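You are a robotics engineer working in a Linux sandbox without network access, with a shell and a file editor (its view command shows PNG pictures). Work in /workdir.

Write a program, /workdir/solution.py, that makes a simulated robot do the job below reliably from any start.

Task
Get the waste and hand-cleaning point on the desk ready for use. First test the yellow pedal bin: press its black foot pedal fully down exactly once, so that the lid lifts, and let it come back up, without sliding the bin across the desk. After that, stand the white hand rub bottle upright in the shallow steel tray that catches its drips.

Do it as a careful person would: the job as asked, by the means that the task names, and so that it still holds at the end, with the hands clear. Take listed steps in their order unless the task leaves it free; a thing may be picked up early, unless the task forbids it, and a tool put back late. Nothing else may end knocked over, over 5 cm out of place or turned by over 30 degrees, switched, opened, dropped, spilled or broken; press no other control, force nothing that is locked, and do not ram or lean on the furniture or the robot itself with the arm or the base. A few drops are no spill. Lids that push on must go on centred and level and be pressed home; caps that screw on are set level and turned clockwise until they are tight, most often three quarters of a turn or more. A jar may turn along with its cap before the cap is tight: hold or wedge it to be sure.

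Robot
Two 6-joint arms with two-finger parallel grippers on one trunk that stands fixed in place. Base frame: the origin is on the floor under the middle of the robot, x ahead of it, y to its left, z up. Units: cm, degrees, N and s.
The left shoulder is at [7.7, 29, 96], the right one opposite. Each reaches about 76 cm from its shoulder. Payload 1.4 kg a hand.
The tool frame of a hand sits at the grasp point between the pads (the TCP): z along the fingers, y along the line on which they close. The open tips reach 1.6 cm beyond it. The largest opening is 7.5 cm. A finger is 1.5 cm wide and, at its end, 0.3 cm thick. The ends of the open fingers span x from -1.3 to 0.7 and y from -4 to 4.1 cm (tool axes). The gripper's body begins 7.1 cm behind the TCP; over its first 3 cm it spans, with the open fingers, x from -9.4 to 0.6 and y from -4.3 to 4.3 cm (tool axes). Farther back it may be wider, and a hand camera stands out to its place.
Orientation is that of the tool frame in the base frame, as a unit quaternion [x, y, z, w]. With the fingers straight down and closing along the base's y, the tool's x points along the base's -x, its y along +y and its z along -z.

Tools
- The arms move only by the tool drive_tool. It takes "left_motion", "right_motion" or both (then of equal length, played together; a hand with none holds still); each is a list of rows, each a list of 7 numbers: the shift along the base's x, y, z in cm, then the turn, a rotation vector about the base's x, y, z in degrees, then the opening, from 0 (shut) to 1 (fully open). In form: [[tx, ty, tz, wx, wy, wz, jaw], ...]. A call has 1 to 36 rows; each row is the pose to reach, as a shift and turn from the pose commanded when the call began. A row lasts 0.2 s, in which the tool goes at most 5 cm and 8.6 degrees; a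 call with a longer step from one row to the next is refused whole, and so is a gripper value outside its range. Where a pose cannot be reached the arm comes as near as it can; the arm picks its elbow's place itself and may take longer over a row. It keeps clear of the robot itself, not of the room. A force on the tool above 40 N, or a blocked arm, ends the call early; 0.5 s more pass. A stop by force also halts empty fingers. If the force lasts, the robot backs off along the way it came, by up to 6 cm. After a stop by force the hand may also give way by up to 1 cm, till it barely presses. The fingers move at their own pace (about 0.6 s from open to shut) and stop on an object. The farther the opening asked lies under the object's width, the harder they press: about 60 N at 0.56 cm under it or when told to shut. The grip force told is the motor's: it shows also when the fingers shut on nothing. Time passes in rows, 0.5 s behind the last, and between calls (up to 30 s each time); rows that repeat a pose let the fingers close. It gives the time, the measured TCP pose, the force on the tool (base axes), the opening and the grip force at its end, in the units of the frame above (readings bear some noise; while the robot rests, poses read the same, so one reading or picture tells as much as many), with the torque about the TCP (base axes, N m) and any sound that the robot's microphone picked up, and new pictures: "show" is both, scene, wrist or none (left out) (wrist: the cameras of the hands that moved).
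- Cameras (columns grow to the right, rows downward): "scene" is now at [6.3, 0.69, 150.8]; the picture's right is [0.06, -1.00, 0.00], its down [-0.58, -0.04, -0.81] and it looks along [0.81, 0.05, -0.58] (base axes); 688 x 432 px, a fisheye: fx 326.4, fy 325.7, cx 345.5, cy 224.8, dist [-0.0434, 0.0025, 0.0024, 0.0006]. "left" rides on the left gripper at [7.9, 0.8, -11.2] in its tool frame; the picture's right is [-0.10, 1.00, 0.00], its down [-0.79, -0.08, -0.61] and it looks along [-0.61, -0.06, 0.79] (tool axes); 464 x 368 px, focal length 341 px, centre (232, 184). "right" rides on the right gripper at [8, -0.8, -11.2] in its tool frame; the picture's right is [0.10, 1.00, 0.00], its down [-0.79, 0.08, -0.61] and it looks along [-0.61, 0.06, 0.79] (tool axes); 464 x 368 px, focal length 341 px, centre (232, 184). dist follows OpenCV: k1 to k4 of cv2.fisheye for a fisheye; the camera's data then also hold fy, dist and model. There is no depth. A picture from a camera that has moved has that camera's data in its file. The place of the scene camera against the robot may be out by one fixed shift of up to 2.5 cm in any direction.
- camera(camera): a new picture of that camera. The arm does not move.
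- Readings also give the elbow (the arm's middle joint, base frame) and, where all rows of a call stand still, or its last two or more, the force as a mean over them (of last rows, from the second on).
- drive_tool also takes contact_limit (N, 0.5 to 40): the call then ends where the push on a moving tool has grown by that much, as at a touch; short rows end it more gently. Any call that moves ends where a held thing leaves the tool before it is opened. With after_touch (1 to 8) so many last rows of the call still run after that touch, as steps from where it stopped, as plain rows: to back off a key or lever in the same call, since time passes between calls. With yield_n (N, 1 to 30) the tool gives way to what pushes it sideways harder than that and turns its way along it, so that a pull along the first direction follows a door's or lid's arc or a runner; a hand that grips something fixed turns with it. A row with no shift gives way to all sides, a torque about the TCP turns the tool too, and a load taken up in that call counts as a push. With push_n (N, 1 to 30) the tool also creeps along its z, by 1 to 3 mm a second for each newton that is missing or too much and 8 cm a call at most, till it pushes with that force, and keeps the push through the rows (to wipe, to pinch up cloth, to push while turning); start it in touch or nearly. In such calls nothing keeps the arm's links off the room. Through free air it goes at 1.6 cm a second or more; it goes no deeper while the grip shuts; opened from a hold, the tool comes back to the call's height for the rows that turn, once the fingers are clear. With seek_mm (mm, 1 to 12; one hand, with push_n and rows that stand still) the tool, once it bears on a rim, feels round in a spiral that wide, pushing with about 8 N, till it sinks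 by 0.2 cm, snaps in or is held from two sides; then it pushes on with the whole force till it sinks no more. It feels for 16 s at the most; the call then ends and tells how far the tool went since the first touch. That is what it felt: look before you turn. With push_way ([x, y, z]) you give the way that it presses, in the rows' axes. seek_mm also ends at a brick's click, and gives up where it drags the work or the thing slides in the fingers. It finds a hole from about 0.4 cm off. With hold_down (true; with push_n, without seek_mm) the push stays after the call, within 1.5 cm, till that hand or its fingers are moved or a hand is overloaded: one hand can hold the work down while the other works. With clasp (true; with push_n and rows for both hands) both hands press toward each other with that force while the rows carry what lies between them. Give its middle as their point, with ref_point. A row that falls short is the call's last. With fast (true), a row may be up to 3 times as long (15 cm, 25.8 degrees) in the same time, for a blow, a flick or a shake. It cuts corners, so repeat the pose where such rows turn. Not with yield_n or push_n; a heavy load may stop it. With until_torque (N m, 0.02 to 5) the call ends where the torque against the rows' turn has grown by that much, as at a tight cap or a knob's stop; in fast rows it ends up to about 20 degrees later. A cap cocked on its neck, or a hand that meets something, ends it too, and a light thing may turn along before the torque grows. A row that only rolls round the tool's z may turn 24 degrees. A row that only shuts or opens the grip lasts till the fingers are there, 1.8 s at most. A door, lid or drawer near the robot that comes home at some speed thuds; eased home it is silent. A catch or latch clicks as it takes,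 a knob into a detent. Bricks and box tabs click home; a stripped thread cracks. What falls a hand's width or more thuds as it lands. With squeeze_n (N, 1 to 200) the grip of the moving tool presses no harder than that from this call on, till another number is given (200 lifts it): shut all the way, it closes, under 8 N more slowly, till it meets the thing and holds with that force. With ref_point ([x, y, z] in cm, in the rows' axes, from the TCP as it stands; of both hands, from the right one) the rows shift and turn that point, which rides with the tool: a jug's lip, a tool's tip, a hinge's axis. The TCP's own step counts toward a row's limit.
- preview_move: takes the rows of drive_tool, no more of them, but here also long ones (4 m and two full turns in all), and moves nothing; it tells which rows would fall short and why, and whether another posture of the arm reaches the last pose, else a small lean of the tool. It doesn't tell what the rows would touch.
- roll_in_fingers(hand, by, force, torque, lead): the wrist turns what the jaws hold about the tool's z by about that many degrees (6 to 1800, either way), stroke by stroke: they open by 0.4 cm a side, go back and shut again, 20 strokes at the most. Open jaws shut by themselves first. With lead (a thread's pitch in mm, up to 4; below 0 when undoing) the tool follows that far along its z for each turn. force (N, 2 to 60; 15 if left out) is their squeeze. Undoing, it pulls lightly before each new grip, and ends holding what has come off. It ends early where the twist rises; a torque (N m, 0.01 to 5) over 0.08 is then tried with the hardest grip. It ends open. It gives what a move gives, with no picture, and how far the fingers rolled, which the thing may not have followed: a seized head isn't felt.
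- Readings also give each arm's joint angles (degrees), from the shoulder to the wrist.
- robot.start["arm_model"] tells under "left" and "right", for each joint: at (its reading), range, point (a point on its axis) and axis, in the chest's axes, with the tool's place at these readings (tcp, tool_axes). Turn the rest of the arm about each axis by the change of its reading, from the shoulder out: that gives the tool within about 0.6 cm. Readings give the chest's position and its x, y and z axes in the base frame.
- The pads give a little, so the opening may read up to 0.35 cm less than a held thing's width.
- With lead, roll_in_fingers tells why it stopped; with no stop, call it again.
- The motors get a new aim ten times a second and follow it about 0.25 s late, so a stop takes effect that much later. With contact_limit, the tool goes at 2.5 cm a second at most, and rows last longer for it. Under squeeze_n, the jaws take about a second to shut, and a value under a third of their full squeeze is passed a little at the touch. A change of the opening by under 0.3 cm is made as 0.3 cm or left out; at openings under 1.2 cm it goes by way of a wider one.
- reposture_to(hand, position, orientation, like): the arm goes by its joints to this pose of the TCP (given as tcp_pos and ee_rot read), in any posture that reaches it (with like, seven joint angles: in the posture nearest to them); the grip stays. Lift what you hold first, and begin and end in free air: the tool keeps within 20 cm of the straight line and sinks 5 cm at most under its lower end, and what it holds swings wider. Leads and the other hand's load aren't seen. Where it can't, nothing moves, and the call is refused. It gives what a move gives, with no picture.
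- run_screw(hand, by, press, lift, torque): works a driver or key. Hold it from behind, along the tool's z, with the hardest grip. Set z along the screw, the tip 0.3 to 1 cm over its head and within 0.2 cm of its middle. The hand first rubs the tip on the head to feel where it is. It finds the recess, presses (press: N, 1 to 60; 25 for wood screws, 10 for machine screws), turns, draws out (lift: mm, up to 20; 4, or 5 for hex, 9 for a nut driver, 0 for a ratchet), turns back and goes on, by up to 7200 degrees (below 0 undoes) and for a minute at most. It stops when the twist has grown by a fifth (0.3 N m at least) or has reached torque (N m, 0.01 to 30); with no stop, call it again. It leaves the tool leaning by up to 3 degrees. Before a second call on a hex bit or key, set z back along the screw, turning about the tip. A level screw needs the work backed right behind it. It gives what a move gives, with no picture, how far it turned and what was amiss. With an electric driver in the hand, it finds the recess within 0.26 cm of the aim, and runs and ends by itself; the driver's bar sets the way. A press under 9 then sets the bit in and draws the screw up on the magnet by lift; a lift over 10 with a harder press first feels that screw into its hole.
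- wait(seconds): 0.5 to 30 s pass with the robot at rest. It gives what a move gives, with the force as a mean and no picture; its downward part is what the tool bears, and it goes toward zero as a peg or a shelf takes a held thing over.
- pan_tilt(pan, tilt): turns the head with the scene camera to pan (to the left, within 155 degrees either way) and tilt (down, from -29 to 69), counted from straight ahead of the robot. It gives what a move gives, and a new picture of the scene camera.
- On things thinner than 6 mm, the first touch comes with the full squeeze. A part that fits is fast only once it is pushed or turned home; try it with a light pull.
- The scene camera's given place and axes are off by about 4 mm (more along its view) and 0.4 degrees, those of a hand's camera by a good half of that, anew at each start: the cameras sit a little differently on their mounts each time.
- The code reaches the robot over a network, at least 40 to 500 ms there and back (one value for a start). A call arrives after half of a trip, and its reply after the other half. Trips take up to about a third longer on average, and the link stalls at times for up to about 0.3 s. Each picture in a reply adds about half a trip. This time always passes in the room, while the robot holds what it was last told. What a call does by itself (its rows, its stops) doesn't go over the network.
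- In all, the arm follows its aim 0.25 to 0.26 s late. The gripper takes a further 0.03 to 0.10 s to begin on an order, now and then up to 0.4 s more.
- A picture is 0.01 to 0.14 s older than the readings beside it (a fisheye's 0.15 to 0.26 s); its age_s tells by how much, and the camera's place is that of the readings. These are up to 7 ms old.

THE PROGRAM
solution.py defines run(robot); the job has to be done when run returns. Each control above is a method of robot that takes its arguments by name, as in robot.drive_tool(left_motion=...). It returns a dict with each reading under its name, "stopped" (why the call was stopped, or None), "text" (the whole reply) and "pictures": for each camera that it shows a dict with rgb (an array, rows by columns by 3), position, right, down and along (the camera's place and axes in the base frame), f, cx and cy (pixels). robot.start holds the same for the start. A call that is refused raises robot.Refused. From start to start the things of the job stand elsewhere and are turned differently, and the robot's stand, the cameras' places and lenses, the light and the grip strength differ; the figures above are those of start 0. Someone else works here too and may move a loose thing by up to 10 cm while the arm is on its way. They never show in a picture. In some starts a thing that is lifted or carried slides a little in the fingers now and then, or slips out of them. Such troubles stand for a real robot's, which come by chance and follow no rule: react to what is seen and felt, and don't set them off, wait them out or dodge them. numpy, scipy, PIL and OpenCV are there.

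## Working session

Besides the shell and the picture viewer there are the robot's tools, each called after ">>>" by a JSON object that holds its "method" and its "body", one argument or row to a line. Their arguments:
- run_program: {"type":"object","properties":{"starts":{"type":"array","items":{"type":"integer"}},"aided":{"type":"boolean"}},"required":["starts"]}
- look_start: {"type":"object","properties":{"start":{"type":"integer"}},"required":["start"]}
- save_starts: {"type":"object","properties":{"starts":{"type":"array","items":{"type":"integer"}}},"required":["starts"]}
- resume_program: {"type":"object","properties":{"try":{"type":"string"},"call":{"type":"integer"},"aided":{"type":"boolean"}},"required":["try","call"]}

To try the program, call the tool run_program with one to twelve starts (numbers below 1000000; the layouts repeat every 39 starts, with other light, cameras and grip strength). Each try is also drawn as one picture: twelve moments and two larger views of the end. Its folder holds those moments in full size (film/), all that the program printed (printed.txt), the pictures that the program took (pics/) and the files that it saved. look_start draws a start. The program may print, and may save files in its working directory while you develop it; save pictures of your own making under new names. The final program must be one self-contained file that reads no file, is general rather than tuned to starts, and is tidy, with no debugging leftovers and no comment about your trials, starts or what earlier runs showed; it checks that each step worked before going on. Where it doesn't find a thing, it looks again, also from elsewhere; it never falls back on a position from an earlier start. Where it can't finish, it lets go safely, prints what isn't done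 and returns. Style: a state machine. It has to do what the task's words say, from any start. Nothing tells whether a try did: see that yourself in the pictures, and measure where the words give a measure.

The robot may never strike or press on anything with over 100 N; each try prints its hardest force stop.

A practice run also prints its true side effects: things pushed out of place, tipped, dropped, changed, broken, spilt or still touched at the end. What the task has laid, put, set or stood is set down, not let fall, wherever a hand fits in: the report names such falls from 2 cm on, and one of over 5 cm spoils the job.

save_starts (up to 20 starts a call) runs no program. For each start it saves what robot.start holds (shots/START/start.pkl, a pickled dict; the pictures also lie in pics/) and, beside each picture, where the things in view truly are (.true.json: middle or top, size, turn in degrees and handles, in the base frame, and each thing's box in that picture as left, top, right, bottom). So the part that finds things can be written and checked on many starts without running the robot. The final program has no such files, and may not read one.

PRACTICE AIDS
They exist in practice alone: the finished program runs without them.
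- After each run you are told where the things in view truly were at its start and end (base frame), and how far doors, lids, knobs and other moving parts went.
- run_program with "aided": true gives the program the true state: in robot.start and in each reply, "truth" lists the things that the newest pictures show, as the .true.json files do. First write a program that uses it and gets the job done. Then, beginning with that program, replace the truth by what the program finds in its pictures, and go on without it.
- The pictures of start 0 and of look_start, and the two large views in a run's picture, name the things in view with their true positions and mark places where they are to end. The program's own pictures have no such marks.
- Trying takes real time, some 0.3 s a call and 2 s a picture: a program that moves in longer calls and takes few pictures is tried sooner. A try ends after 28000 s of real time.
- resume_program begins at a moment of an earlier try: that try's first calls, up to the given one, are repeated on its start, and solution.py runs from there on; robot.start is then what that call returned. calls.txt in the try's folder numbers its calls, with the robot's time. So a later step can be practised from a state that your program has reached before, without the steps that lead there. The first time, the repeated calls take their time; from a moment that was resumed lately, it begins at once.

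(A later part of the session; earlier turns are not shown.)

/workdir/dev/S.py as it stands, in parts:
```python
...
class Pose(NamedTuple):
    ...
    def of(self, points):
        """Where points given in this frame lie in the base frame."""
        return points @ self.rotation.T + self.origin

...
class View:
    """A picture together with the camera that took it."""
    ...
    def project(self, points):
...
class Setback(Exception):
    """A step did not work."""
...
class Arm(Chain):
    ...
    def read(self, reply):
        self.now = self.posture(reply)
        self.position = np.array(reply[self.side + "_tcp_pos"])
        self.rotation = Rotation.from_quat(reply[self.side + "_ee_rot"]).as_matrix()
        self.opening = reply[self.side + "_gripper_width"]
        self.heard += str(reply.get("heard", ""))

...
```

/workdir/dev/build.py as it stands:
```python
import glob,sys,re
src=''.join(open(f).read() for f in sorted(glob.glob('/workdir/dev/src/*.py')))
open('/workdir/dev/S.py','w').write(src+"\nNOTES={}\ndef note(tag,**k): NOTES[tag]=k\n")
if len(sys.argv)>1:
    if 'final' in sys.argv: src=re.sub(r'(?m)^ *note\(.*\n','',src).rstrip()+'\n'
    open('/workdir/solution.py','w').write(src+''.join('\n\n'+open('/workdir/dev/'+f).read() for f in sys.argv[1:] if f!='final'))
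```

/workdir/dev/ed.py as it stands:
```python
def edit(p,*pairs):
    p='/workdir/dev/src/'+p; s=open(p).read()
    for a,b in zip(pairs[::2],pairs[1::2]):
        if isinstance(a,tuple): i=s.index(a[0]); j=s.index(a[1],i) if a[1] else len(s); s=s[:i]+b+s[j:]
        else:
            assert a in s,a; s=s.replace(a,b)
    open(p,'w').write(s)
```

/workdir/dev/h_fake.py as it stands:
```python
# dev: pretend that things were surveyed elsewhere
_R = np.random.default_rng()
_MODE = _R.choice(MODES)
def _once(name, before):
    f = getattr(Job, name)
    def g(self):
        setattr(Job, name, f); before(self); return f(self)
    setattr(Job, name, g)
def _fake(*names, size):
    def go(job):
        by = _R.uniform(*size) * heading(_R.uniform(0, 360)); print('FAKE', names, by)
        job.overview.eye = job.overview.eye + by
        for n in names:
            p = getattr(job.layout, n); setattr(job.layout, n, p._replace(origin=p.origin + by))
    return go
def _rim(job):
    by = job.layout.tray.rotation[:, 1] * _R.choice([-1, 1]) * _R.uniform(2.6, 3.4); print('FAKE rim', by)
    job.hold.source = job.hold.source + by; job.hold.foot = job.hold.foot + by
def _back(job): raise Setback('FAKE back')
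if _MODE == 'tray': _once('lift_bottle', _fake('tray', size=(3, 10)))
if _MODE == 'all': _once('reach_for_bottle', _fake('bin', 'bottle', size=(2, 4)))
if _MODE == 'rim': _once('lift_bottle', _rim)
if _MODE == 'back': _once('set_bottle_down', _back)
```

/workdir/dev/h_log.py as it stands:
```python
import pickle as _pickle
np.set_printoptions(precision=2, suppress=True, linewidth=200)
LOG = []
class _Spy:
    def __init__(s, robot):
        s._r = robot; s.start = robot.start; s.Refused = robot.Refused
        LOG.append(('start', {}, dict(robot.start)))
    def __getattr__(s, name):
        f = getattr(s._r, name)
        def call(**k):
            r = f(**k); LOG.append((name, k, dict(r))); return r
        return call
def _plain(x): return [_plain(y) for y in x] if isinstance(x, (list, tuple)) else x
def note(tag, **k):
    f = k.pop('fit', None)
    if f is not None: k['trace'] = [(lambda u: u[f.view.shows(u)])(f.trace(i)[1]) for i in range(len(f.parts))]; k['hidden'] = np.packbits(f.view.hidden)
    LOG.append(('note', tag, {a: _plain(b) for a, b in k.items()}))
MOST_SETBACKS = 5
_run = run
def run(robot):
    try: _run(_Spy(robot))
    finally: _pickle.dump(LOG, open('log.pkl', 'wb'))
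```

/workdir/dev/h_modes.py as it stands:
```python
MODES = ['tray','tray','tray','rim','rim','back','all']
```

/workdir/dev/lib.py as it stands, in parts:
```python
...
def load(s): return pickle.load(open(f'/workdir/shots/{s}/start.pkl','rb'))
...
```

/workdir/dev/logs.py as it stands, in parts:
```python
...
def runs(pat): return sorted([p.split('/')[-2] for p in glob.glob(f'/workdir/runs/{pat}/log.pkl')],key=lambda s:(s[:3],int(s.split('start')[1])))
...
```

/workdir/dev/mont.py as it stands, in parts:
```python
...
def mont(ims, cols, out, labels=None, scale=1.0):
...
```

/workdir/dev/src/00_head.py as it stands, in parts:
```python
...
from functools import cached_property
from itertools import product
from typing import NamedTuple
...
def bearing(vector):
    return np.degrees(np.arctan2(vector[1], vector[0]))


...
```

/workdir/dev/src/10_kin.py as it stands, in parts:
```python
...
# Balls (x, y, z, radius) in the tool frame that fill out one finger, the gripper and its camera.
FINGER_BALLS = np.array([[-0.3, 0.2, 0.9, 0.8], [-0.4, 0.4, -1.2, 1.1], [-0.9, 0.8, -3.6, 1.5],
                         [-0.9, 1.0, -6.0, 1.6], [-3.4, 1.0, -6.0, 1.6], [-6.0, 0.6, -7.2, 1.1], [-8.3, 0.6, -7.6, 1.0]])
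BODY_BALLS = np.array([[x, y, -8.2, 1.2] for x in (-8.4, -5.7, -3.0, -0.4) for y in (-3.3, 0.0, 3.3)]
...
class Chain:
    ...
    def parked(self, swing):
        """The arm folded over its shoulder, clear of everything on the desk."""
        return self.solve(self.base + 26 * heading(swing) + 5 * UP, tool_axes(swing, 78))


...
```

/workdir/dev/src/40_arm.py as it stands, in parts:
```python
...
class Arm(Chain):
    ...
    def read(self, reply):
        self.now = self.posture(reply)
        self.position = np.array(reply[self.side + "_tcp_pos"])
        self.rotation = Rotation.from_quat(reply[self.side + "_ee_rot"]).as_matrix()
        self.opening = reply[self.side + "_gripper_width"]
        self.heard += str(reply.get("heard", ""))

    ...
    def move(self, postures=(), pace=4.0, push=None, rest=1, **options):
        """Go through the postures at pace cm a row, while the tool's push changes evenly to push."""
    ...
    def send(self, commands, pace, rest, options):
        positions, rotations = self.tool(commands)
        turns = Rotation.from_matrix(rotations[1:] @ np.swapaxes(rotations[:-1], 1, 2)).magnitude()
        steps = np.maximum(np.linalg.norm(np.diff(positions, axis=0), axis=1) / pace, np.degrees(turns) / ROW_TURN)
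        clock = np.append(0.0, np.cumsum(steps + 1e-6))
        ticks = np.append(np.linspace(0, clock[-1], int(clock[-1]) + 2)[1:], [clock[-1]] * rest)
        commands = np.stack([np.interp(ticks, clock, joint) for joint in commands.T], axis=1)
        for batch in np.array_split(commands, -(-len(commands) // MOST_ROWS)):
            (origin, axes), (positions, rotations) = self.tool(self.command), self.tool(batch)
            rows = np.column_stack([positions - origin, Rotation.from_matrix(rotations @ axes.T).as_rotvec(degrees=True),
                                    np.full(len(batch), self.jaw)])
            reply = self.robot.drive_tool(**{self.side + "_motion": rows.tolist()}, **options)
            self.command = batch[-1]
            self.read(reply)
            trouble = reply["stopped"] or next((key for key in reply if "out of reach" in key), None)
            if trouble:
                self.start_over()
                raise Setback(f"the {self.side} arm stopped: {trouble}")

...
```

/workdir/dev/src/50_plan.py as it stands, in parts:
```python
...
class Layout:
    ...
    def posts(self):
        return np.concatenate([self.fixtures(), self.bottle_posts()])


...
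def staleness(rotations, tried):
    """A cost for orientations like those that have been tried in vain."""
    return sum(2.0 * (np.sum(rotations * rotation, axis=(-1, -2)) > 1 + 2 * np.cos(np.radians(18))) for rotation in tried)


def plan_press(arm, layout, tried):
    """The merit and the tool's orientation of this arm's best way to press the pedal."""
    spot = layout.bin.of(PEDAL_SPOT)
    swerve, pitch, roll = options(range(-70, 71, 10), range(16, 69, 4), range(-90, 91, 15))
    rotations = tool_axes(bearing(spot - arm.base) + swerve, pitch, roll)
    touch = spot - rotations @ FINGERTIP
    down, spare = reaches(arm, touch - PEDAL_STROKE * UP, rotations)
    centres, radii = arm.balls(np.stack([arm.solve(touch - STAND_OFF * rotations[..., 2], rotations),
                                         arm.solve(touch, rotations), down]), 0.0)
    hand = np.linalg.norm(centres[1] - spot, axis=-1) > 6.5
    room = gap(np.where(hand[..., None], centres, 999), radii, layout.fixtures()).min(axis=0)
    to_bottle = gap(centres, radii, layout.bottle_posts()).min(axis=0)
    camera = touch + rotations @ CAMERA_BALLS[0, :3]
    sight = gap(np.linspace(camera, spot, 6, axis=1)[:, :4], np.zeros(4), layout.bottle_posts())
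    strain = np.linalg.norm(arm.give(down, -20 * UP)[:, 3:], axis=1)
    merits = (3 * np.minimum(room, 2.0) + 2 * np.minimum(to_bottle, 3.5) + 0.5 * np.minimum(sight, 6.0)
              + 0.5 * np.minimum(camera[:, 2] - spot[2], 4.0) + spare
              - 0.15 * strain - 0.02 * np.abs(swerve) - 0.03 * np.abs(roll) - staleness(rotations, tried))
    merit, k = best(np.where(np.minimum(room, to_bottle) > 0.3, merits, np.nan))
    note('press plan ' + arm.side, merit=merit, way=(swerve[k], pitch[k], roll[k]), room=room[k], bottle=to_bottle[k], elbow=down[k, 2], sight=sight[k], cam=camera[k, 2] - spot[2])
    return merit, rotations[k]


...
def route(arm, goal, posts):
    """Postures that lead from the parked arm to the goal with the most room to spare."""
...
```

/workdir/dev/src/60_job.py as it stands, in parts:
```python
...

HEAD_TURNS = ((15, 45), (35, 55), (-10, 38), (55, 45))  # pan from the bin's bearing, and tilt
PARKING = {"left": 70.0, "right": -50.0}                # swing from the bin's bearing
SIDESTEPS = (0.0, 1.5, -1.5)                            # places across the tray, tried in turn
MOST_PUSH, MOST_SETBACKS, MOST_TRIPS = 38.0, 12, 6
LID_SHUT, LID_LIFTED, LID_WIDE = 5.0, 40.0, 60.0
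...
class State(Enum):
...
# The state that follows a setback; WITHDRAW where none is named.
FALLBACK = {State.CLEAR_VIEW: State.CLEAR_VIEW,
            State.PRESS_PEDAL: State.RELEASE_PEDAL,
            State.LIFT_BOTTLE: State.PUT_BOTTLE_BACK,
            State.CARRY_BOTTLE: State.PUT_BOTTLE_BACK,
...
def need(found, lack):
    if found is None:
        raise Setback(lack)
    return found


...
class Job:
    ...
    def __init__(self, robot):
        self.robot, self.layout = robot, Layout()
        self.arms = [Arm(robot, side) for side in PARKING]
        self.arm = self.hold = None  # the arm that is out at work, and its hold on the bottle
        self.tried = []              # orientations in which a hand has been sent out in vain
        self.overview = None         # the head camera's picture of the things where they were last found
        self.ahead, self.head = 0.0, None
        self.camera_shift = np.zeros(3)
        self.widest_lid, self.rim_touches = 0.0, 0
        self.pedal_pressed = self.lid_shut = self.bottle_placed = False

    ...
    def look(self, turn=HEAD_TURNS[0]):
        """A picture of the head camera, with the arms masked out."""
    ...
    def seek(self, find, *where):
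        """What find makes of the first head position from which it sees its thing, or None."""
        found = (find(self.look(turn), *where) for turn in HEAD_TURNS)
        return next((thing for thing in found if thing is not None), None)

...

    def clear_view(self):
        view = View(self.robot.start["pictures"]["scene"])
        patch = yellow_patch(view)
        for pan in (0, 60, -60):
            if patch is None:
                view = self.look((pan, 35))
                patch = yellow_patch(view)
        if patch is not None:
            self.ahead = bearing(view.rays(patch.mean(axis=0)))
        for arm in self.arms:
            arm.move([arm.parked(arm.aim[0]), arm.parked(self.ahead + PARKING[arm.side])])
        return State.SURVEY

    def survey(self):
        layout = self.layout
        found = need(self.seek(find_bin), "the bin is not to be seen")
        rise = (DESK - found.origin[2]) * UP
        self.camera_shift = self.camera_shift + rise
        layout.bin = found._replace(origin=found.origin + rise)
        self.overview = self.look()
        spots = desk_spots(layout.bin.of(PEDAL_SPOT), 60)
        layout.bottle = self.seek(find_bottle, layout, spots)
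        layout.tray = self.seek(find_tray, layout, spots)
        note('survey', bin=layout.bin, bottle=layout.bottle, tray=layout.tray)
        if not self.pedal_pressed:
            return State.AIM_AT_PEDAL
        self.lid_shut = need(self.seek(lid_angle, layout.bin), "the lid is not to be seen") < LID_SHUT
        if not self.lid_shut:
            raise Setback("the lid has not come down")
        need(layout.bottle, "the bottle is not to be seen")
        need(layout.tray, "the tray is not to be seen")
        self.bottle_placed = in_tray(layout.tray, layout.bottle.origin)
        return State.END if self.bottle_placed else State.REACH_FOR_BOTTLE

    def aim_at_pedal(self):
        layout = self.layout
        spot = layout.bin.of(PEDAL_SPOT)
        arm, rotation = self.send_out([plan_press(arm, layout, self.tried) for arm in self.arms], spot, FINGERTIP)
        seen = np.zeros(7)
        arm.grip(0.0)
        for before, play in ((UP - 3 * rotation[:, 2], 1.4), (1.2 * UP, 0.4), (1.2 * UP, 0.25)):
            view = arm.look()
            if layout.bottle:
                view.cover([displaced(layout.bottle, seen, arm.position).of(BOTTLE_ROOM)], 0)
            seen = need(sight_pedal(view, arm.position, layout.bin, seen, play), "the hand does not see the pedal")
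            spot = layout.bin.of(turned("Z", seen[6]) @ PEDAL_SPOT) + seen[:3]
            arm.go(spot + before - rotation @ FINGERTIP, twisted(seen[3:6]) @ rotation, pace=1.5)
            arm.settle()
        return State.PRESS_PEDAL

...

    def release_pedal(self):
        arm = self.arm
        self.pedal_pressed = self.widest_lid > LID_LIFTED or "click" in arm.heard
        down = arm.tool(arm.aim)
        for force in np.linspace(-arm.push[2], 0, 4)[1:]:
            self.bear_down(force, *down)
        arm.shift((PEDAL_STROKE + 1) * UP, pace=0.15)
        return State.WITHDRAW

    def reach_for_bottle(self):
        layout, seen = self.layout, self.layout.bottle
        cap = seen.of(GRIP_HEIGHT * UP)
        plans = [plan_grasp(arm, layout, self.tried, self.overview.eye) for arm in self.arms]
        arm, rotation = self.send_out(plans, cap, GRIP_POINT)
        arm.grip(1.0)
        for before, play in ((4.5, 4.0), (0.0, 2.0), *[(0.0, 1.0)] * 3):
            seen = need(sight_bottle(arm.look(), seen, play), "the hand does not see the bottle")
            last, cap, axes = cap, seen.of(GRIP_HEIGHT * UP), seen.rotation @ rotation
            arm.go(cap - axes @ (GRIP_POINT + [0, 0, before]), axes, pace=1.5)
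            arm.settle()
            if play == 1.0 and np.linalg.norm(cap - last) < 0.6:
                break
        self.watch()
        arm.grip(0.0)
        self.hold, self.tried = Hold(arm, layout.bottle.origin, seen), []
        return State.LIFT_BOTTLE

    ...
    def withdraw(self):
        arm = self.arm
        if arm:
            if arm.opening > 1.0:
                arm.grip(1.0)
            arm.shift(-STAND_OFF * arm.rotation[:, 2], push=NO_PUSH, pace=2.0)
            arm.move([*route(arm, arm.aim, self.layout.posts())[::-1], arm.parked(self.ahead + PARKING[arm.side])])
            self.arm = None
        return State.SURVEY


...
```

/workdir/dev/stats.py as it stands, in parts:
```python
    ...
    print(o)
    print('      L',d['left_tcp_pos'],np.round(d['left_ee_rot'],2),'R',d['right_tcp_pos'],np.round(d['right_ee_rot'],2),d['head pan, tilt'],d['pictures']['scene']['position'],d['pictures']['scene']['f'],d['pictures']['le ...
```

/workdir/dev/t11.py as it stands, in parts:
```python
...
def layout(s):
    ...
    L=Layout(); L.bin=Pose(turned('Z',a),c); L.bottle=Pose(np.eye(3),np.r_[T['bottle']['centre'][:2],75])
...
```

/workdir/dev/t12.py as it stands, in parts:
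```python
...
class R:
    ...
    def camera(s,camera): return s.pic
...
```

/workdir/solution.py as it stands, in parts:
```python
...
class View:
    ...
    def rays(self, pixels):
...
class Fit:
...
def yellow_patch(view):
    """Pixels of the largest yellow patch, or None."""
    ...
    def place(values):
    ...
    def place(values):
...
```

View /workdir/runs/020_start1133/film.png

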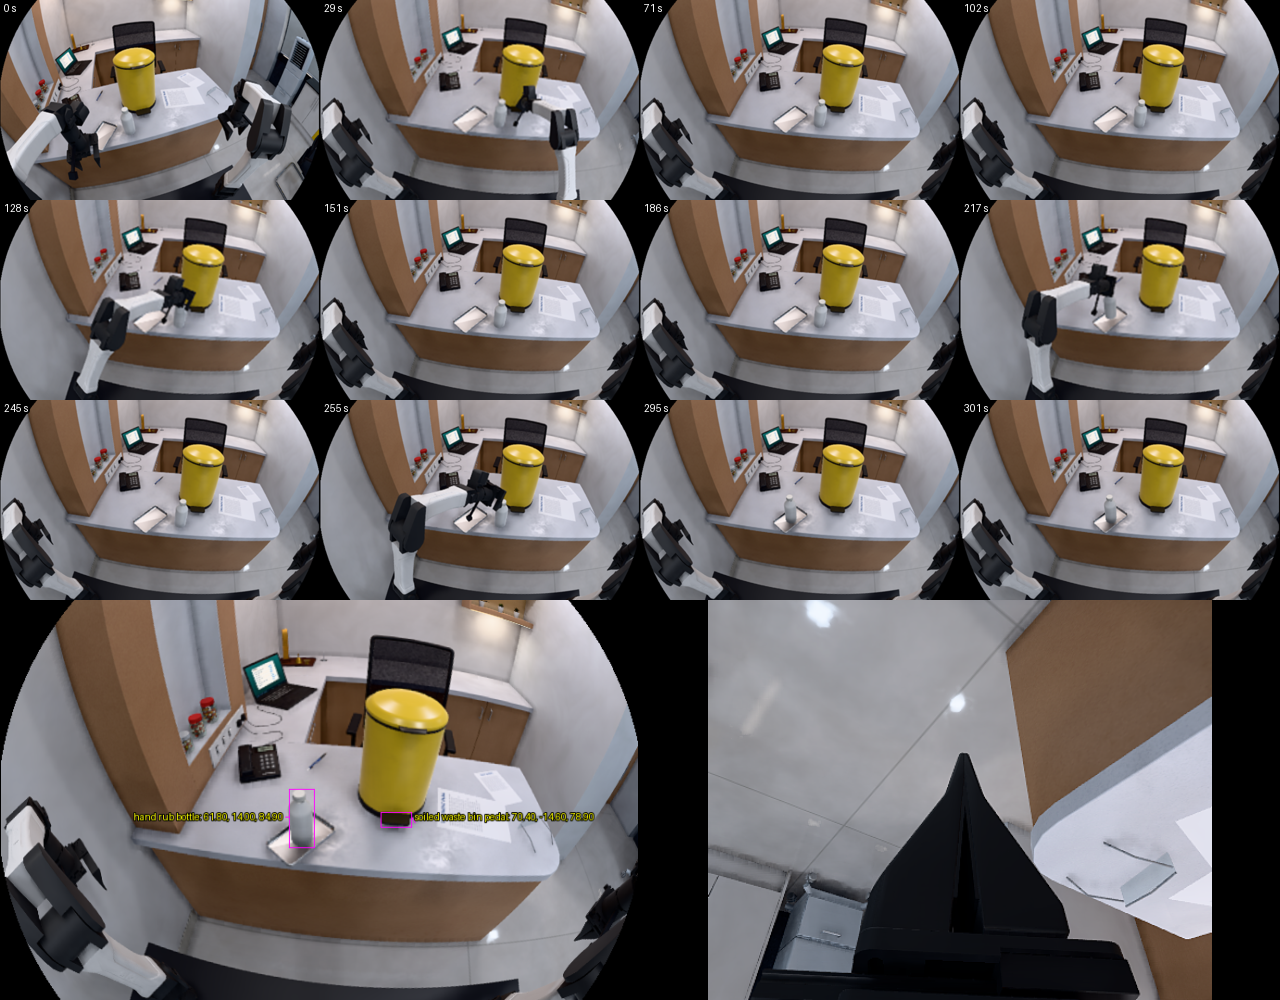

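```bash
cd /workdir/dev && python3 - <<'EOF'
import lib,numpy as np
print(np.array([lib.load(s)['head pan, tilt'] for s in range(39)]).T.round())
from ed import edit
edit('00_head.py',"from itertools import product","from itertools import cycle, product")
edit('10_kin.py',
"""FINGER_BALLS = np.array([[-0.3, 0.2, 0.9, 0.8], [-0.4, 0.4, -1.2, 1.1], [-0.9, 0.8, -3.6, 1.5],
                         [-0.9, 1.0, -6.0, 1.6], [-3.4, 1.0, -6.0, 1.6], [-6.0, 0.6, -7.2, 1.1], [-8.3, 0.6, -7.6, 1.0]])""",
"""FINGER_BALLS = np.array([[-0.3, 0.2, 0.9, 0.8], [-0.4, 0.4, -1.2, 1.1], [-0.9, 0.8, -3.6, 1.5], [-0.9, 1.0, -6.0, 1.6],
                         [-3.4, 1.0, -6.0, 1.6], [-6.0, 0.6, -7.2, 1.1], [-8.3, 0.6, -7.6, 1.0]])""")
edit('40_arm.py',
("            rows = np.column_stack([positions - origin,","            reply = self.robot.drive_tool"),
"""            twists = Rotation.from_matrix(rotations @ axes.T).as_rotvec(degrees=True)
            rows = np.column_stack([positions - origin, twists, np.full(len(batch), self.jaw)])
""")
edit('50_plan.py',
("    return sum(2.0 * (np.sum(rotations * rotation","\n\ndef plan_press"),
"""    alike = 1 + 2 * np.cos(np.radians(18))
    return sum(2.0 * (np.sum(rotations * rotation, axis=(-1, -2)) > alike) for rotation in tried)
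""")
edit('60_job.py',
("    def clear_view(self):","    def survey(self):"),
'''    def clear_view(self):
        """Turn to the bin and park the arms out of sight, each time at another place."""
        for pan in (0, 60, -60):
            view = self.look((pan, 35))
            patch = yellow_patch(view)
            if patch is not None:
                self.ahead = bearing(view.rays(patch.mean(axis=0)))
                break
        self.parking = next(self.parkings)
        for arm in self.arms:
            arm.move([arm.parked(arm.aim[0]), arm.parked(self.ahead + self.parking[arm.side])])
        return State.SURVEY

''',
"arm.parked(self.ahead + PARKING[arm.side])])\n            self.arm = None","arm.parked(self.ahead + self.parking[arm.side])])\n            self.arm = None",
"            arm.move([*route(arm, arm.aim, self.layout.posts())[::-1], arm.parked(","            way_back = route(arm, arm.aim, self.layout.posts())[::-1]\n            arm.move([*way_back, arm.parked(",
("HEAD_TURNS =","MOST_PUSH,"),
'''HEAD_TURNS = ((15, 45), (35, 55), (-10, 38), (55, 45))             # pan from the bin's bearing, and tilt
PARKINGS = ({"left": 70, "right": -50}, {"left": 90, "right": -65})  # swing from the bin's bearing
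SIDESTEPS = (0.0, 1.5, -1.5)                                        # places across the tray, tried in turn
''',
"for side in PARKING]",'for side in ("left", "right")]\n        self.parkings, self.parking = cycle(PARKINGS), PARKINGS[0]',
"        self.ahead, self.head = 0.0, None\n",'        self.ahead, self.head = robot.start["head pan, tilt"][0], None\n',
"FALLBACK = {State.CLEAR_VIEW: State.CLEAR_VIEW,\n","FALLBACK = {State.CLEAR_VIEW: State.CLEAR_VIEW,\n            State.SURVEY: State.CLEAR_VIEW,\n",
"    def survey(self):\n",'    def survey(self):\n        """Find the things, see what has been done and choose what is next."""\n',
"    def aim_at_pedal(self):\n",'    def aim_at_pedal(self):\n        """Bring the shut fingertips just over the pedal, guided by the hand\'s camera."""\n',
"    def release_pedal(self):\n",'    def release_pedal(self):\n        """Ease the pedal up. A press that has lifted the lid counts and is never repeated."""\n',
"    def reach_for_bottle(self):\n",'    def reach_for_bottle(self):\n        """Shut the fingers on the cap, guided by the hand\'s camera."""\n',
)
EOF
sed -i 's/^HEAD_TURNS = ((15, 45), (35, 55), (-10, 38), (55, 45))  */HEAD_TURNS = ((15, 45), (35, 55), (-10, 38), (55, 45))               /; s/^SIDESTEPS = (0.0, 1.5, -1.5)  */SIDESTEPS = (0.0, 1.5, -1.5)                                         /' src/60_job.py
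python3 build.py final; cd ..; awk 'length>120{print FILENAME": "FNR": "length}' solution.py; grep -n "note(\|open(\|pickle\|truth" solution.py; python3 -m pyflakes solution.py 2>&1 | head -3
python3 - <<'EOF'
import ast,re
src=open('/workdir/solution.py').read(); t=ast.parse(src); names=set()
for n in ast.walk(t):
    if isinstance(n,(ast.FunctionDef,ast.ClassDef)): names.add(n.name)
    if isinstance(n,ast.Name) and isinstance(n.ctx,ast.Store): names.add(n.id)
    if isinstance(n,ast.Attribute) and isinstance(n.ctx,ast.Store): names.add(n.attr)
    if isinstance(n,ast.alias): names.add(n.asname or n.name)
print([n for n in names if len(re.findall(r'\b'+n+r'\b',src))<2])
EOF
sed -n '/^# -* the job/,$p' solution.py | sed -n '1,8p;112,235p'
```

```text
[[  4. -12.   6.  -5.  29. -27.  11. -10.  58.  -7.  23.  -9.   6. -13.
    4.  -2.   7.   1.  36. -20.  -3. -16.  -6.  24.  -2.  62.  28.  17.
   -5.  -7.  -7. -10.   8. -69.  -8.  -7.  35.   9.   2.]
 [ 35.  52.  62.  61.  57.  25.  42.  65.  30.  37.  69.  52.  47.  69.
   56.  46.  60.  53.  41.  65.  56.  38.  42.  35.  60.  69.  39.  40.
   32.  47.  67.  37.  65.  50.  53.  29.  46.  32.  61.]]
python3.13: No module named pyflakes
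['lift_bottle', 'let_go', 'release_pedal', 'press_pedal', 'put_bottle_back', 'aim_at_pedal', 'survey', 'set_bottle_down', 'reach_for_bottle', '__matmul__', 'carry_bottle', 'clear_view']
# ---------------------------------------------------------------- the job

HEAD_TURNS = ((15, 45), (35, 55), (-10, 38), (55, 45))               # pan from the bin's bearing, and tilt
PARKINGS = ({"left": 70, "right": -50}, {"left": 90, "right": -65})  # swing from the bin's bearing
SIDESTEPS = (0.0, 1.5, -1.5)                                         # places across the tray, tried in turn
MOST_PUSH, MOST_SETBACKS, MOST_TRIPS = 38.0, 12, 6
LID_SHUT, LID_LIFTED, LID_WIDE = 5.0, 40.0, 60.0
NO_PUSH = np.zeros(3)


class Job:
    """The state machine. Each state is the method of its name and returns the next state."""

    def __init__(self, robot):
        self.robot, self.layout = robot, Layout()
        self.arms = [Arm(robot, side) for side in ("left", "right")]
        self.parkings, self.parking = cycle(PARKINGS), PARKINGS[0]
        self.arm = self.hold = None  # the arm that is out at work, and its hold on the bottle
        self.tried = []              # orientations in which a hand has been sent out in vain
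        self.overview = None         # the head camera's picture of the things where they were last found
        self.ahead, self.head = robot.start["head pan, tilt"][0], None
        self.camera_shift = np.zeros(3)
        self.widest_lid, self.rim_touches = 0.0, 0
        self.pedal_pressed = self.lid_shut = self.bottle_placed = False

    def run(self):
        state, setbacks = State.CLEAR_VIEW, 0
        while state is not State.END:
            try:
                state = getattr(self, state.name.lower())()
            except (Setback, self.robot.Refused) as setback:
                print(f"{state.name}: {setback}")
                state, setbacks = FALLBACK.get(state, State.WITHDRAW), setbacks + 1
            # An arm that is still out gets a few more chances to let go and withdraw.
            if setbacks > MOST_SETBACKS + (4 if self.arm else 0):
                state = State.END
        if self.widest_lid < LID_WIDE:
            print("Not done: the pedal was not seen to go fully down.")
        elif not self.lid_shut:
            print("Not done: the lid was not seen to come back down.")
        if not self.bottle_placed:
            print("Not done: the bottle was not seen standing in the tray.")

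    # ---- looking

    def look(self, turn=HEAD_TURNS[0]):
        """A picture of the head camera, with the arms masked out."""
        head = {"pan": float(np.clip(self.ahead + turn[0], -150, 150)), "tilt": turn[1]}
        reply = self.robot.camera(camera="scene") if head == self.head else self.robot.pan_tilt(**head)
        view = View(reply["pictures"]["scene"], self.camera_shift)
        self.head = head
        for arm in self.arms:
            centres, radii = arm.balls(arm.now, arm.opening)
            view.cover_balls(centres, radii + 1.5)
        return view

    def seek(self, find, *where):
        """What find makes of the first head position from which it sees its thing, or None."""
        found = (find(self.look(turn), *where) for turn in HEAD_TURNS)
        return next((thing for thing in found if thing is not None), None)

    def watch(self):
        """Make sure that the bin and the bottle are still where they were surveyed."""
        view = self.look()
        for name, pose, solids in (("bin", self.layout.bin, BIN), ("bottle", self.layout.bottle, BOTTLE)):
            if pose and not has_stayed(self.overview, view, pose, solids):
                raise Setback(f"the {name} has moved")

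    def is_over_tray(self):
        """Whether the held bottle is over its spot in the tray, which is sought anew if it has moved."""
        layout, view = self.layout, self.look()
        layout.bottle = Pose(np.eye(3), self.hold.foot)
        view.cover(map(layout.bottle.of, BOTTLE), 3)
        if not has_stayed(self.overview, view, layout.tray, [TRAY_RIM]):
            layout.tray = need(find_tray(view, layout, desk_spots(layout.tray.origin, 12)), "the tray has moved")
            self.overview = view
        return np.all(np.abs((self.spot_in_tray() - self.hold.foot) @ layout.tray.rotation)[:2] < [2.5, 0.8])

    def spot_in_tray(self):
        return self.layout.tray.of(np.array([0.0, SIDESTEPS[self.rim_touches % len(SIDESTEPS)], 0.0]))

    def send_out(self, plans, target, tool_point):
        """Bring the arm with the best plan out, until this point of its tool stands off the target."""
        (merit, rotation), arm = max(zip(plans, self.arms), key=lambda pair: pair[0][0])
        if merit == -np.inf:
            raise Setback("neither hand has a free way there")
        self.arm = arm
        self.tried.append(rotation)
        goal = arm.solve(target - rotation @ (tool_point + [0, 0, STAND_OFF]), rotation)
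        arm.move(route(arm, goal, self.layout.posts()))
        self.watch()
        return arm, rotation

    # ---- states

    def clear_view(self):
        """Turn to the bin and park the arms out of sight, each time at another place."""
        for pan in (0, 60, -60):
            view = self.look((pan, 35))
            patch = yellow_patch(view)
            if patch is not None:
                self.ahead = bearing(view.rays(patch.mean(axis=0)))
                break
        self.parking = next(self.parkings)
        for arm in self.arms:
            arm.move([arm.parked(arm.aim[0]), arm.parked(self.ahead + self.parking[arm.side])])
        return State.SURVEY

    def survey(self):
        """Find the things, see what has been done and choose what is next."""
        layout = self.layout
        found = need(self.seek(find_bin), "the bin is not to be seen")
        rise = (DESK - found.origin[2]) * UP
        self.camera_shift = self.camera_shift + rise
        layout.bin = found._replace(origin=found.origin + rise)
        self.overview = self.look()
        spots = desk_spots(layout.bin.of(PEDAL_SPOT), 60)
        layout.bottle = self.seek(find_bottle, layout, spots)
        layout.tray = self.seek(find_tray, layout, spots)
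        if not self.pedal_pressed:
            return State.AIM_AT_PEDAL
        self.lid_shut = need(self.seek(lid_angle, layout.bin), "the lid is not to be seen") < LID_SHUT
        if not self.lid_shut:
            raise Setback("the lid has not come down")
        need(layout.bottle, "the bottle is not to be seen")
        need(layout.tray, "the tray is not to be seen")
        self.bottle_placed = in_tray(layout.tray, layout.bottle.origin)
        return State.END if self.bottle_placed else State.REACH_FOR_BOTTLE

    def aim_at_pedal(self):
        """Bring the shut fingertips just over the pedal, guided by the hand's camera."""
        layout = self.layout
```

```bash
cd /workdir/dev && python3 - <<'EOF'
from ed import edit
edit('60_job.py',
"        layout.bottle = self.seek(find_bottle, layout, spots)\n",'        layout.bottle = need(self.seek(find_bottle, layout, spots), "the bottle is not to be seen standing")\n',
'        need(layout.bottle, "the bottle is not to be seen")\n','',
("        if not self.pedal_pressed:\n            return State.AIM_AT_PEDAL",'        need(layout.tray, "the tray is not'),
"""        if not self.pedal_pressed:
            return State.AIM_AT_PEDAL
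""",
"        self.overview = self.look()\n",
"""        if self.pedal_pressed:
            self.lid_shut = need(self.seek(lid_angle, layout.bin), "the lid is not to be seen") < LID_SHUT
            if not self.lid_shut:
                raise Setback("the lid has not come down")
        self.overview = self.look()
""")
EOF
cat >> h_fake.py <<'EOF'
if _MODE == 'survey': _once('survey', _back)
EOF
echo "MODES = ['survey']" > h_modes.py; python3 build.py h_log.py h_modes.py h_fake.py; sed -n '/def survey/,/def aim_at/p' src/60_job.py
```

```text
    def survey(self):
        """Find the things, see what has been done and choose what is next."""
        layout = self.layout
        found = need(self.seek(find_bin), "the bin is not to be seen")
        rise = (DESK - found.origin[2]) * UP
        self.camera_shift = self.camera_shift + rise
        layout.bin = found._replace(origin=found.origin + rise)
        if self.pedal_pressed:
            self.lid_shut = need(self.seek(lid_angle, layout.bin), "the lid is not to be seen") < LID_SHUT
            if not self.lid_shut:
                raise Setback("the lid has not come down")
        self.overview = self.look()
        spots = desk_spots(layout.bin.of(PEDAL_SPOT), 60)
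        layout.bottle = need(self.seek(find_bottle, layout, spots), "the bottle is not to be seen standing")
        layout.tray = self.seek(find_tray, layout, spots)
        note('survey', bin=layout.bin, bottle=layout.bottle, tray=layout.tray)
        if not self.pedal_pressed:
            return State.AIM_AT_PEDAL
        need(layout.tray, "the tray is not to be seen")
        self.bottle_placed = in_tray(layout.tray, layout.bottle.origin)
        return State.END if self.bottle_placed else State.REACH_FOR_BOTTLE

    def aim_at_pedal(self):
```

>>> {"method": "run_program", "body": {
  "starts": [1125,1139,1135,103],
  "aided": true
}}

```text
start 1125: the program ran to its end; ended at 117 s after 80 calls; force stops 1, the hardest at 41 N; side effects: none; picture: runs/021_start1125/film.png
truly, at the start (base frame, cm): soiled waste bin pedal middle [33.9, -64.0, 78.9], turned to -0.0 degrees (shut 0.0, open 6.0); hand rub bottle middle [33.9, -54.0, 84.5], turned 59.0 degrees; instrument tray top [59.7, -34.6, 75.3], turned 78.0 degrees; instrument tray middle [59.7, -34.6, 75.9], turned 78.0 degrees
truly, at the end (base frame, cm): soiled waste bin pedal middle [33.9, -64.0, 78.9], turned to -0.0 degrees (shut 0.0, open 6.0); hand rub bottle middle [59.9, -35.2, 84.9], turned 96.0 degrees; instrument tray top [59.7, -34.6, 75.3], turned 78.0 degrees
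truly, parts that move: soiled waste bin pedal turns from 0 (shut) to 6 (open) degrees: -0 at the start, -0 to 3.8 on the way, -0 at the end; soiled waste bin lid turns from 0 (shut) to 94 (open) degrees: -0 at the start, -0 to 36.5 on the way, -0 at the end; desk phone nine key slides from 0 (shut) to 2 (open) mm: -0 at the start, -0 to -0 on the way, -0 at the end
SURVEY: FAKE back
PRESS_PEDAL: the right arm stopped: stopped in row 2 (right hand): the force on the tool passed its limit at 41 N (the readings are from after the stop); the commanded pose is now the measured one
Not done: the pedal was not seen to go fully down.

start 1139: the program ran to its end; ended at 123 s after 76 calls; force stops 0; side effects: none; picture: runs/021_start1139/film.png
truly, at the start (base frame, cm): soiled waste bin pedal middle [60.3, 36.6, 78.9], turned to -0.0 degrees (shut 0.0, open 6.0); hand rub bottle middle [37.9, 38.6, 84.5], turned 79.0 degrees; instrument tray top [44.5, 60.1, 75.3], turned -81.0 degrees; instrument tray middle [44.5, 60.1, 75.9], turned -81.0 degrees
truly, at the end (base frame, cm): soiled waste bin pedal middle [60.3, 36.6, 78.9], turned to -0.0 degrees (shut 0.0, open 6.0); hand rub bottle middle [44.7, 59.8, 84.9], turned 93.0 degrees; instrument tray top [44.5, 60.1, 75.3], turned -81.0 degrees
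truly, parts that move: soiled waste bin pedal turns from 0 (shut) to 6 (open) degrees: -0 at the start, -0 to 6.5 on the way, -0 at the end; soiled waste bin lid turns from 0 (shut) to 94 (open) degrees: -0 at the start, -0 to 19.4 on the way, -0 at the end
SURVEY: FAKE back

start 1135: the program ran to its end; ended at 149 s after 78 calls; force stops 0; side effects: none; picture: runs/021_start1135/film.png
truly, at the start (base frame, cm): soiled waste bin pedal middle [64.2, -8.0, 78.9], turned to -0.0 degrees (shut 0.0, open 6.0); hand rub bottle middle [59.4, 9.3, 84.5], turned 77.0 degrees; instrument tray top [69.1, 25.5, 75.3], turned -161.0 degrees; instrument tray middle [69.1, 25.5, 75.9], turned -161.0 degrees
truly, at the end (base frame, cm): soiled waste bin pedal middle [64.2, -8.0, 78.9], turned to -0.0 degrees (shut 0.0, open 6.0); hand rub bottle middle [69.7, 25.7, 84.9], turned 84.0 degrees; instrument tray top [69.1, 25.5, 75.3], turned -161.0 degrees
truly, parts that move: soiled waste bin pedal turns from 0 (shut) to 6 (open) degrees: -0 at the start, -0 to 6.5 on the way, -0 at the end; soiled waste bin lid turns from 0 (shut) to 94 (open) degrees: -0 at the start, -0 to 22.2 on the way, -0 at the end; desk phone nine key slides from 0 (shut) to 2 (open) mm: -0 at the start, -0 to -0 on the way, -0 at the end
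SURVEY: FAKE back

start 103: the program ran to its end; ended at 127 s after 75 calls; force stops 0; side effects: none; picture: runs/021_start103/film.png
truly, at the start (base frame, cm): soiled waste bin pedal middle [63.5, 40.0, 78.9], turned to -0.0 degrees (shut 0.0, open 6.0); hand rub bottle middle [48.9, 42.3, 84.5], turned 0.0 degrees; instrument tray middle [32.3, 56.9, 75.9], turned 127.0 degrees
truly, at the end (base frame, cm): soiled waste bin pedal middle [63.5, 40.0, 78.9], turned to -0.0 degrees (shut 0.0, open 6.0); hand rub bottle middle [32.3, 56.7, 84.9], turned 31.0 degrees
truly, parts that move: soiled waste bin pedal turns from 0 (shut) to 6 (open) degrees: -0 at the start, -0 to 6.5 on the way, -0 at the end; soiled waste bin lid turns from 0 (shut) to 94 (open) degrees: -0 at the start, -0 to 29.2 on the way, -0 at the end; desk phone zero key slides from 0 (shut) to 2 (open) mm: -0 at the start, -0 to -0 on the way, -0 at the end; desk phone nine key slides from 0 (shut) to 2 (open) mm: -0 at the start, -0 to -0 on the way, -0 at the end
SURVEY: FAKE back
```

```bash
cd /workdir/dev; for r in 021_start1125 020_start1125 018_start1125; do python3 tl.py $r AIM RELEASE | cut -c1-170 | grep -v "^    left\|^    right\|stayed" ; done
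```

```text
== 021_start1125
AIM_AT_PEDAL
      press plan left -inf [-70.  16. -90.] 99.0 nan nan 0.06 3.75
      press plan right 24.77 [40. 40. 30.] 1.09 3.55 117.33 5.49 3.1
  26.2 [ 27.6 -62.8  85.7] p39.6 [-1 -1  2] 7.5 
    scene -0.0 [33.9, -54.0, 84.5] 0
  28.9 [ 27.6 -62.8  85.7] p39.6 [ 0 -1  2] 0.0 
      pedal [0.9 1.  0.9] [-1.1 -0.1  1.2 -4.7 -0.8 -0.1  3. ]
  30.7 [ 29.5 -63.9  84.5] p38.2 [-1  0  3] 0.0 
      pedal [0.8 1.  0.8] [-1.1 -0.1  1.2 -4.7 -0.5 -0.1  3.1]
  32.8 [ 31.8 -64.5  82.9] p38.3 [-2  2  1] 0.0 
      pedal [0.7 1.  0.8] [-1.1 -0.2  1.3 -4.6 -0.7 -0.2  3.2]
  34.5 [ 31.7 -64.6  82.9] p38.4 [-1  1  0] 0.0 
PRESS_PEDAL
  36.5 [ 32.  -65.   81.7] p37.4 [0 1 3] 0.0 
  37.8 [ 31.7 -64.5  81.7] p38.4 [ 1 -3  3] 0.0 
      press 8.0 -0.45 0.0
  39.2 [ 31.6 -64.6  81.5] p38.6 [0 0 8] 0.0 
      press 11.0 -0.3 0.0
  40.8 [ 31.7 -64.7  81.4] p38.1 [ 1  1 12] 0.0 
      press 14.0 -0.16 0.0
  42.2 [ 31.6 -64.5  81.1] p38.2 [-1  2 14] 0.0 
      press 17.0 0.12 0.0
  43.5 [ 31.  -63.1  79.6] p40.5 [ 0  1 16] 0.0 
    scene 3.8 [33.9, -54.0, 84.5] 0
      press 17.0 1.63 31.0
  44.9 [ 29.4 -62.   76.9] p45.6 [-4  4 18] 0.0  click, thud
    scene -0.0 [33.9, -54.0, 84.5] 0
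      press 17.0 4.31 31.0
  46.7 [ 29.2 -61.8  76.3] p42.9 [-12   4  31] 0.0 
    scene -0.0 [33.9, -54.0, 84.5] 0
      press 17.0 4.89 31.0
  47.9 [ 29.7 -61.3  77.1] p40.4 [-1  2  4] 0.0 stopped in row 2 (right hand): the force on the tool passed its limit at 41 N (the readings are from after the stop); the 
== 020_start1125
AIM_AT_PEDAL
      press plan left -inf [-70.  16. -90.] 99.0 nan nan -0.08 3.75
      press plan right 25.2 [40. 44. 30.] 1.09 3.4 114.39 5.58 4.15
  21.2 [ 27.5 -62.8  86.4] p44.1 [ 1 -1  2] 7.5 
    scene -0.0 [33.9, -54.0, 84.5] 0
  23.9 [ 27.6 -62.7  86.4] p44.1 [0 0 1] 0.0 
      pedal [0.9 1.  1. ] [-1.1 -0.   1.2 -4.5 -1.1 -0.1  2.9]
  25.9 [ 29.5 -63.9  85. ] p41.9 [-2  1  2] 0.0 
  26.8 [ 29.7 -64.1  84.7] p41.9 [-2  3  1] 0.0 
      pedal [0.9 1.  0.8] [-1.  -0.1  1.2 -4.6 -0.8  0.   2.9]
  28.9 [ 32.1 -64.5  82.6] p42.4 [-2  4  2] 0.0 
  29.9 [ 31.8 -64.6  82.7] p42.4 [ 2  0 -3] 0.0 
  30.9 [ 31.9 -64.5  82.9] p42.4 [ 1 -3 -2] 0.0 
      pedal [0.8 1.  0.8] [-1.  -0.1  1.3 -4.5 -1.   0.   3. ]
  32.6 [ 31.8 -64.5  82.9] p42.4 [0 4 0] 0.0 
PRESS_PEDAL
  34.6 [ 31.9 -64.8  81.8] p41.8 [0 0 3] 0.0 
  35.9 [ 31.7 -64.7  81.7] p42.2 [2 0 3] 0.0 
      press 8.0 -0.39 0.0
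  37.5 [ 31.6 -64.7  81.6] p42.6 [0 1 8] 0.0 
      press 11.0 -0.26 0.0
  39.1 [ 31.7 -64.7  81.4] p42.4 [ 0 -1 12] 0.0 
      press 14.0 -0.13 0.0
  40.5 [ 31.6 -64.8  81.2] p42.2 [ 0  0 15] 0.0 
      press 17.0 0.07 0.0
  41.9 [ 31.6 -64.4  80.3] p43.0 [ 0  0 15] 0.0 
      press 17.0 0.99 0.0
  43.0 [ 31.5 -64.5  79.4] p43.1 [ 2 -2 12] 0.0  click
    scene 4.3 [33.9, -54.0, 84.5] 0
      press 17.0 1.87 43.0
  44.4 [ 31.5 -64.6  78.4] p43.4 [ 2 -1 13] 0.0 
    scene 6.5 [33.9, -54.0, 84.5] 0
      press 17.0 2.89 67.0
  45.7 [ 31.5 -64.6  78.3] p43.3 [-1  2 19] 0.0 
    scene 6.5 [33.9, -54.0, 84.5] 0
      press 20.0 2.97 67.0
== 018_start1125
AIM_AT_PEDAL
      press plan left -inf [-70.  16. -90.] 99.0 nan nan -0.72 3.75
      press plan right 28.08 [30. 44. 15.] 1.82 3.96 121.4 7.56 3.54
  20.8 [ 26.2 -63.   86.4] p43.9 [-1  0  2] 7.5 
    scene
      scan 0.96
  23.6 [ 26.2 -62.9  86.4] p44.0 [0 0 1] 0.0 
      pedal [0.9 1.  0.9] [-0.6  0.6  1.4 -4.3 -0.5 -2.  -4.9]
  25.8 [ 29.7 -62.9  85. ] p41.7 [-1  0  2] 0.0 
  26.7 [ 30.1 -63.1  85. ] p41.7 [-1  2  0] 0.0 
      pedal [0.8 1.  0.8] [-0.3  0.5  1.4 -4.1 -0.4 -2.  -4.8]
  28.8 [ 32.4 -64.1  83. ] p41.5 [-4  4  0] 0.0 
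  29.8 [ 32.  -64.   82.8] p42.5 [ 1 -1 -3] 0.0 
  30.8 [ 32.1 -64.2  83.2] p41.6 [ 2 -3 -1] 0.0 
      pedal [0.6 1.  0.7] [-0.5  0.2  1.4 -4.2 -0.5 -2.4 -4.6]
  32.5 [ 31.9 -64.4  83.3] p41.3 [-2  2  0] 0.0 
PRESS_PEDAL
  34.7 [ 31.9 -64.7  81.9] p40.8 [0 0 2] 0.0 
  36.3 [ 31.8 -64.5  81.8] p41.7 [ 1 -1  2] 0.0 
      press 8.0 -0.4 0.0
  37.9 [ 31.6 -64.4  81.7] p42.3 [0 0 7] 0.0 
      press 11.0 -0.29 0.0
  39.4 [ 31.6 -64.6  81.6] p41.9 [ 0 -1 12] 0.0 
      press 14.0 -0.13 0.0
  41.0 [ 31.6 -64.5  81.4] p41.7 [ 0  1 15] 0.0 
      press 17.0 0.08 0.0
  42.6 [ 31.5 -64.2  80.5] p42.5 [ 0 -1 15] 0.0 
      press 17.0 0.95 0.0
  43.8 [ 31.4 -64.2  79.6] p42.8 [ 2 -2 12] 0.0  click
    scene
      press 17.0 1.88 42.0
  45.1 [ 31.4 -64.2  78.5] p43.1 [ 2 -2 11] 0.0 
    scene
      press 17.0 2.96 67.0
  46.5 [ 31.3 -64.2  78.4] p42.9 [-2  3 20] 0.0 
    scene
      press 20.0 3.04 67.0
```

```bash
cd /workdir/dev && python3 show.py '02[01]_start1125' pedal 3 1
```

```text
020_start1125 [0.9  1.   0.97] [-1.1  -0.01  1.16 -4.48 -1.14 -0.06  2.86]
020_start1125 [0.87 1.   0.8 ] [-0.99 -0.05  1.22 -4.61 -0.78  0.03  2.92]
020_start1125 [0.78 1.   0.75] [-0.96 -0.15  1.29 -4.46 -1.01  0.    3.04]
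021_start1125 [0.91 1.   0.91] [-1.15 -0.06  1.19 -4.69 -0.82 -0.13  3.03]
021_start1125 [0.85 1.   0.79] [-1.11 -0.12  1.24 -4.74 -0.53 -0.15  3.06]
021_start1125 [0.71 1.   0.76] [-1.1  -0.21  1.27 -4.62 -0.72 -0.16  3.25]
```

View /workdir/view/z.png

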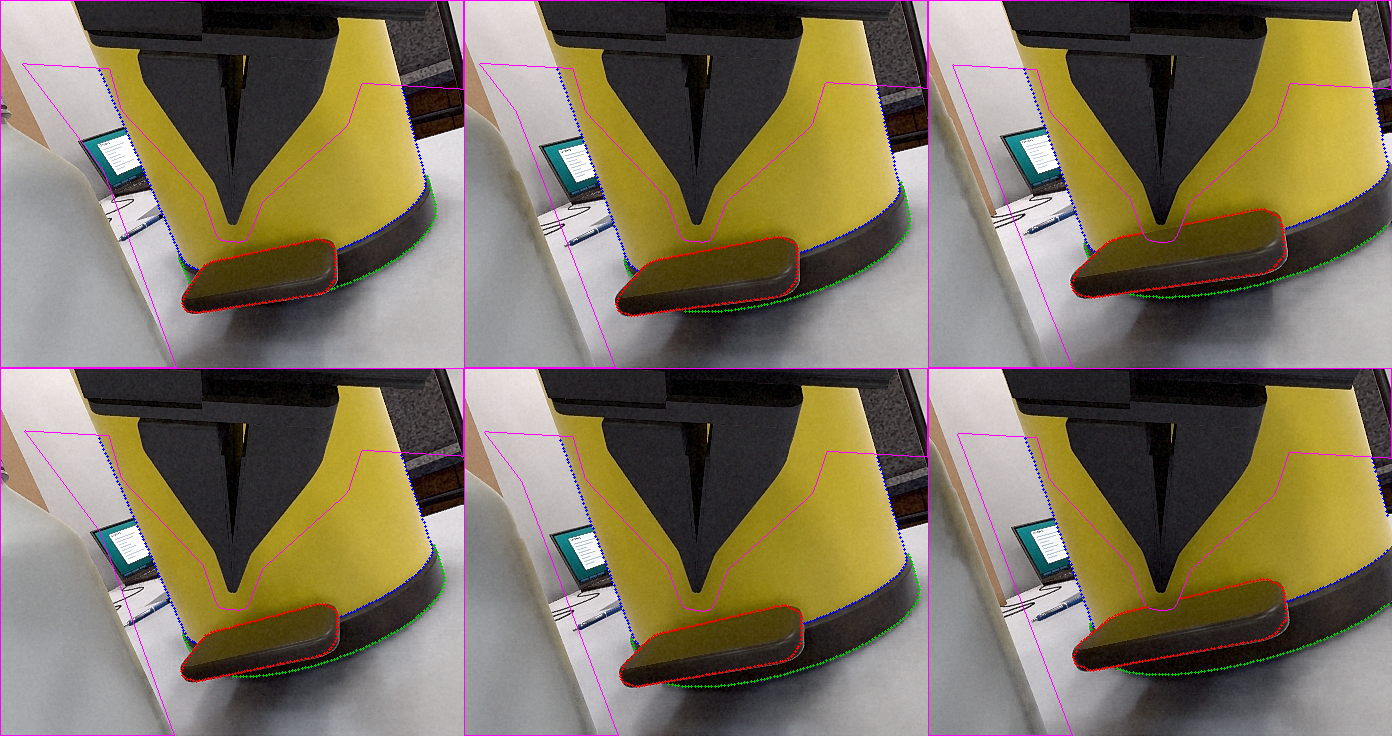

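```bash
cd /workdir/dev && cat > t21.py <<'EOF'
# fingertip drift during the press, in the bin's frame (x<0 = toward the pedal's front)
from vis import *; from logs import *; import sys,S
np.set_printoptions(precision=1,suppress=True,linewidth=220)
rows=[]
for run in runs(sys.argv[1]):
    st=None; tips=[]; plans={}
    for n,k,r in log(run):
        if n=='note':
            if k=='state': st=r['state']
            if k=='survey' and not tips: B=S.Pose(*map(np.array,r['bin']))
            if k.startswith('press plan'): plans[k[11:]]=r
            if k=='press': F=r['force']
        if n=='drive_tool' and st=='PRESS_PEDAL':
            side=[x for x in k if 'motion' in x][0][:-7]; R=Rotation.from_quat(r[side+'_ee_rot']).as_matrix()
            tips.append((r[side+'_tcp_pos']+1.6*R[:,2])@B.rotation)
    if not tips: continue
    t=np.array(tips); t=t-t[0]
    rows.append((t[:,0].min(),'%s %s %s rel%.0f F%.0f x %s y %.1f %.1f'%(run.replace('_start',':'),side[0],np.array(plans[side]['way']).astype(int),S.bearing(R[:,2]@B.rotation),F,t[1:,0],t[:,1].min(),t[:,1].max())))
rows.sort()
for r in rows[:int(sys.argv[2])]+rows[-3:]: print(r[1])
print(len(rows),np.percentile([r[0] for r in rows],[10,50,90]))
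EOF
python3 t21.py '0[12]*' 22
```

```text
Traceback (most recent call last):
  File "/workdir/dev/t21.py", line 10, in <module>
    if k=='survey' and not tips: B=S.Pose(*map(np.array,r['bin']))
                                                        ~^^^^^^^
KeyError: 'bin'
```

```bash
cd /workdir/dev && cat > t22.py <<'EOF'
# scene crops round the pedal during the press
from vis import *; from logs import *; import sys,S
ims=[]
for run in sys.argv[1:]:
    st=None; got=[]
    for n,k,r in log(run):
        if n=='note':
            if k=='state': st=r['state']
            if k=='survey': B=S.Pose(*map(np.array,r['bin']))
        elif 'scene' in r.get('pictures',{}) and st=='PRESS_PEDAL':
            v=S.View(r['pictures']['scene']); c=5*v.project(B.of(S.PEDAL_SPOT))
            im=cv2.resize((255*(v.rgb[...,::-1]/255)**.55).astype(np.uint8),None,fx=5,fy=5,interpolation=cv2.INTER_CUBIC)
            got.append(cv2.getRectSubPix(im,(400,340),(float(c[0]),float(c[1]+40))))
    ims+=got[:3]
mont(ims,3,'../view/z.png')
EOF
python3 t22.py 021_start1125 020_start1125
```

```text
(no output)
```

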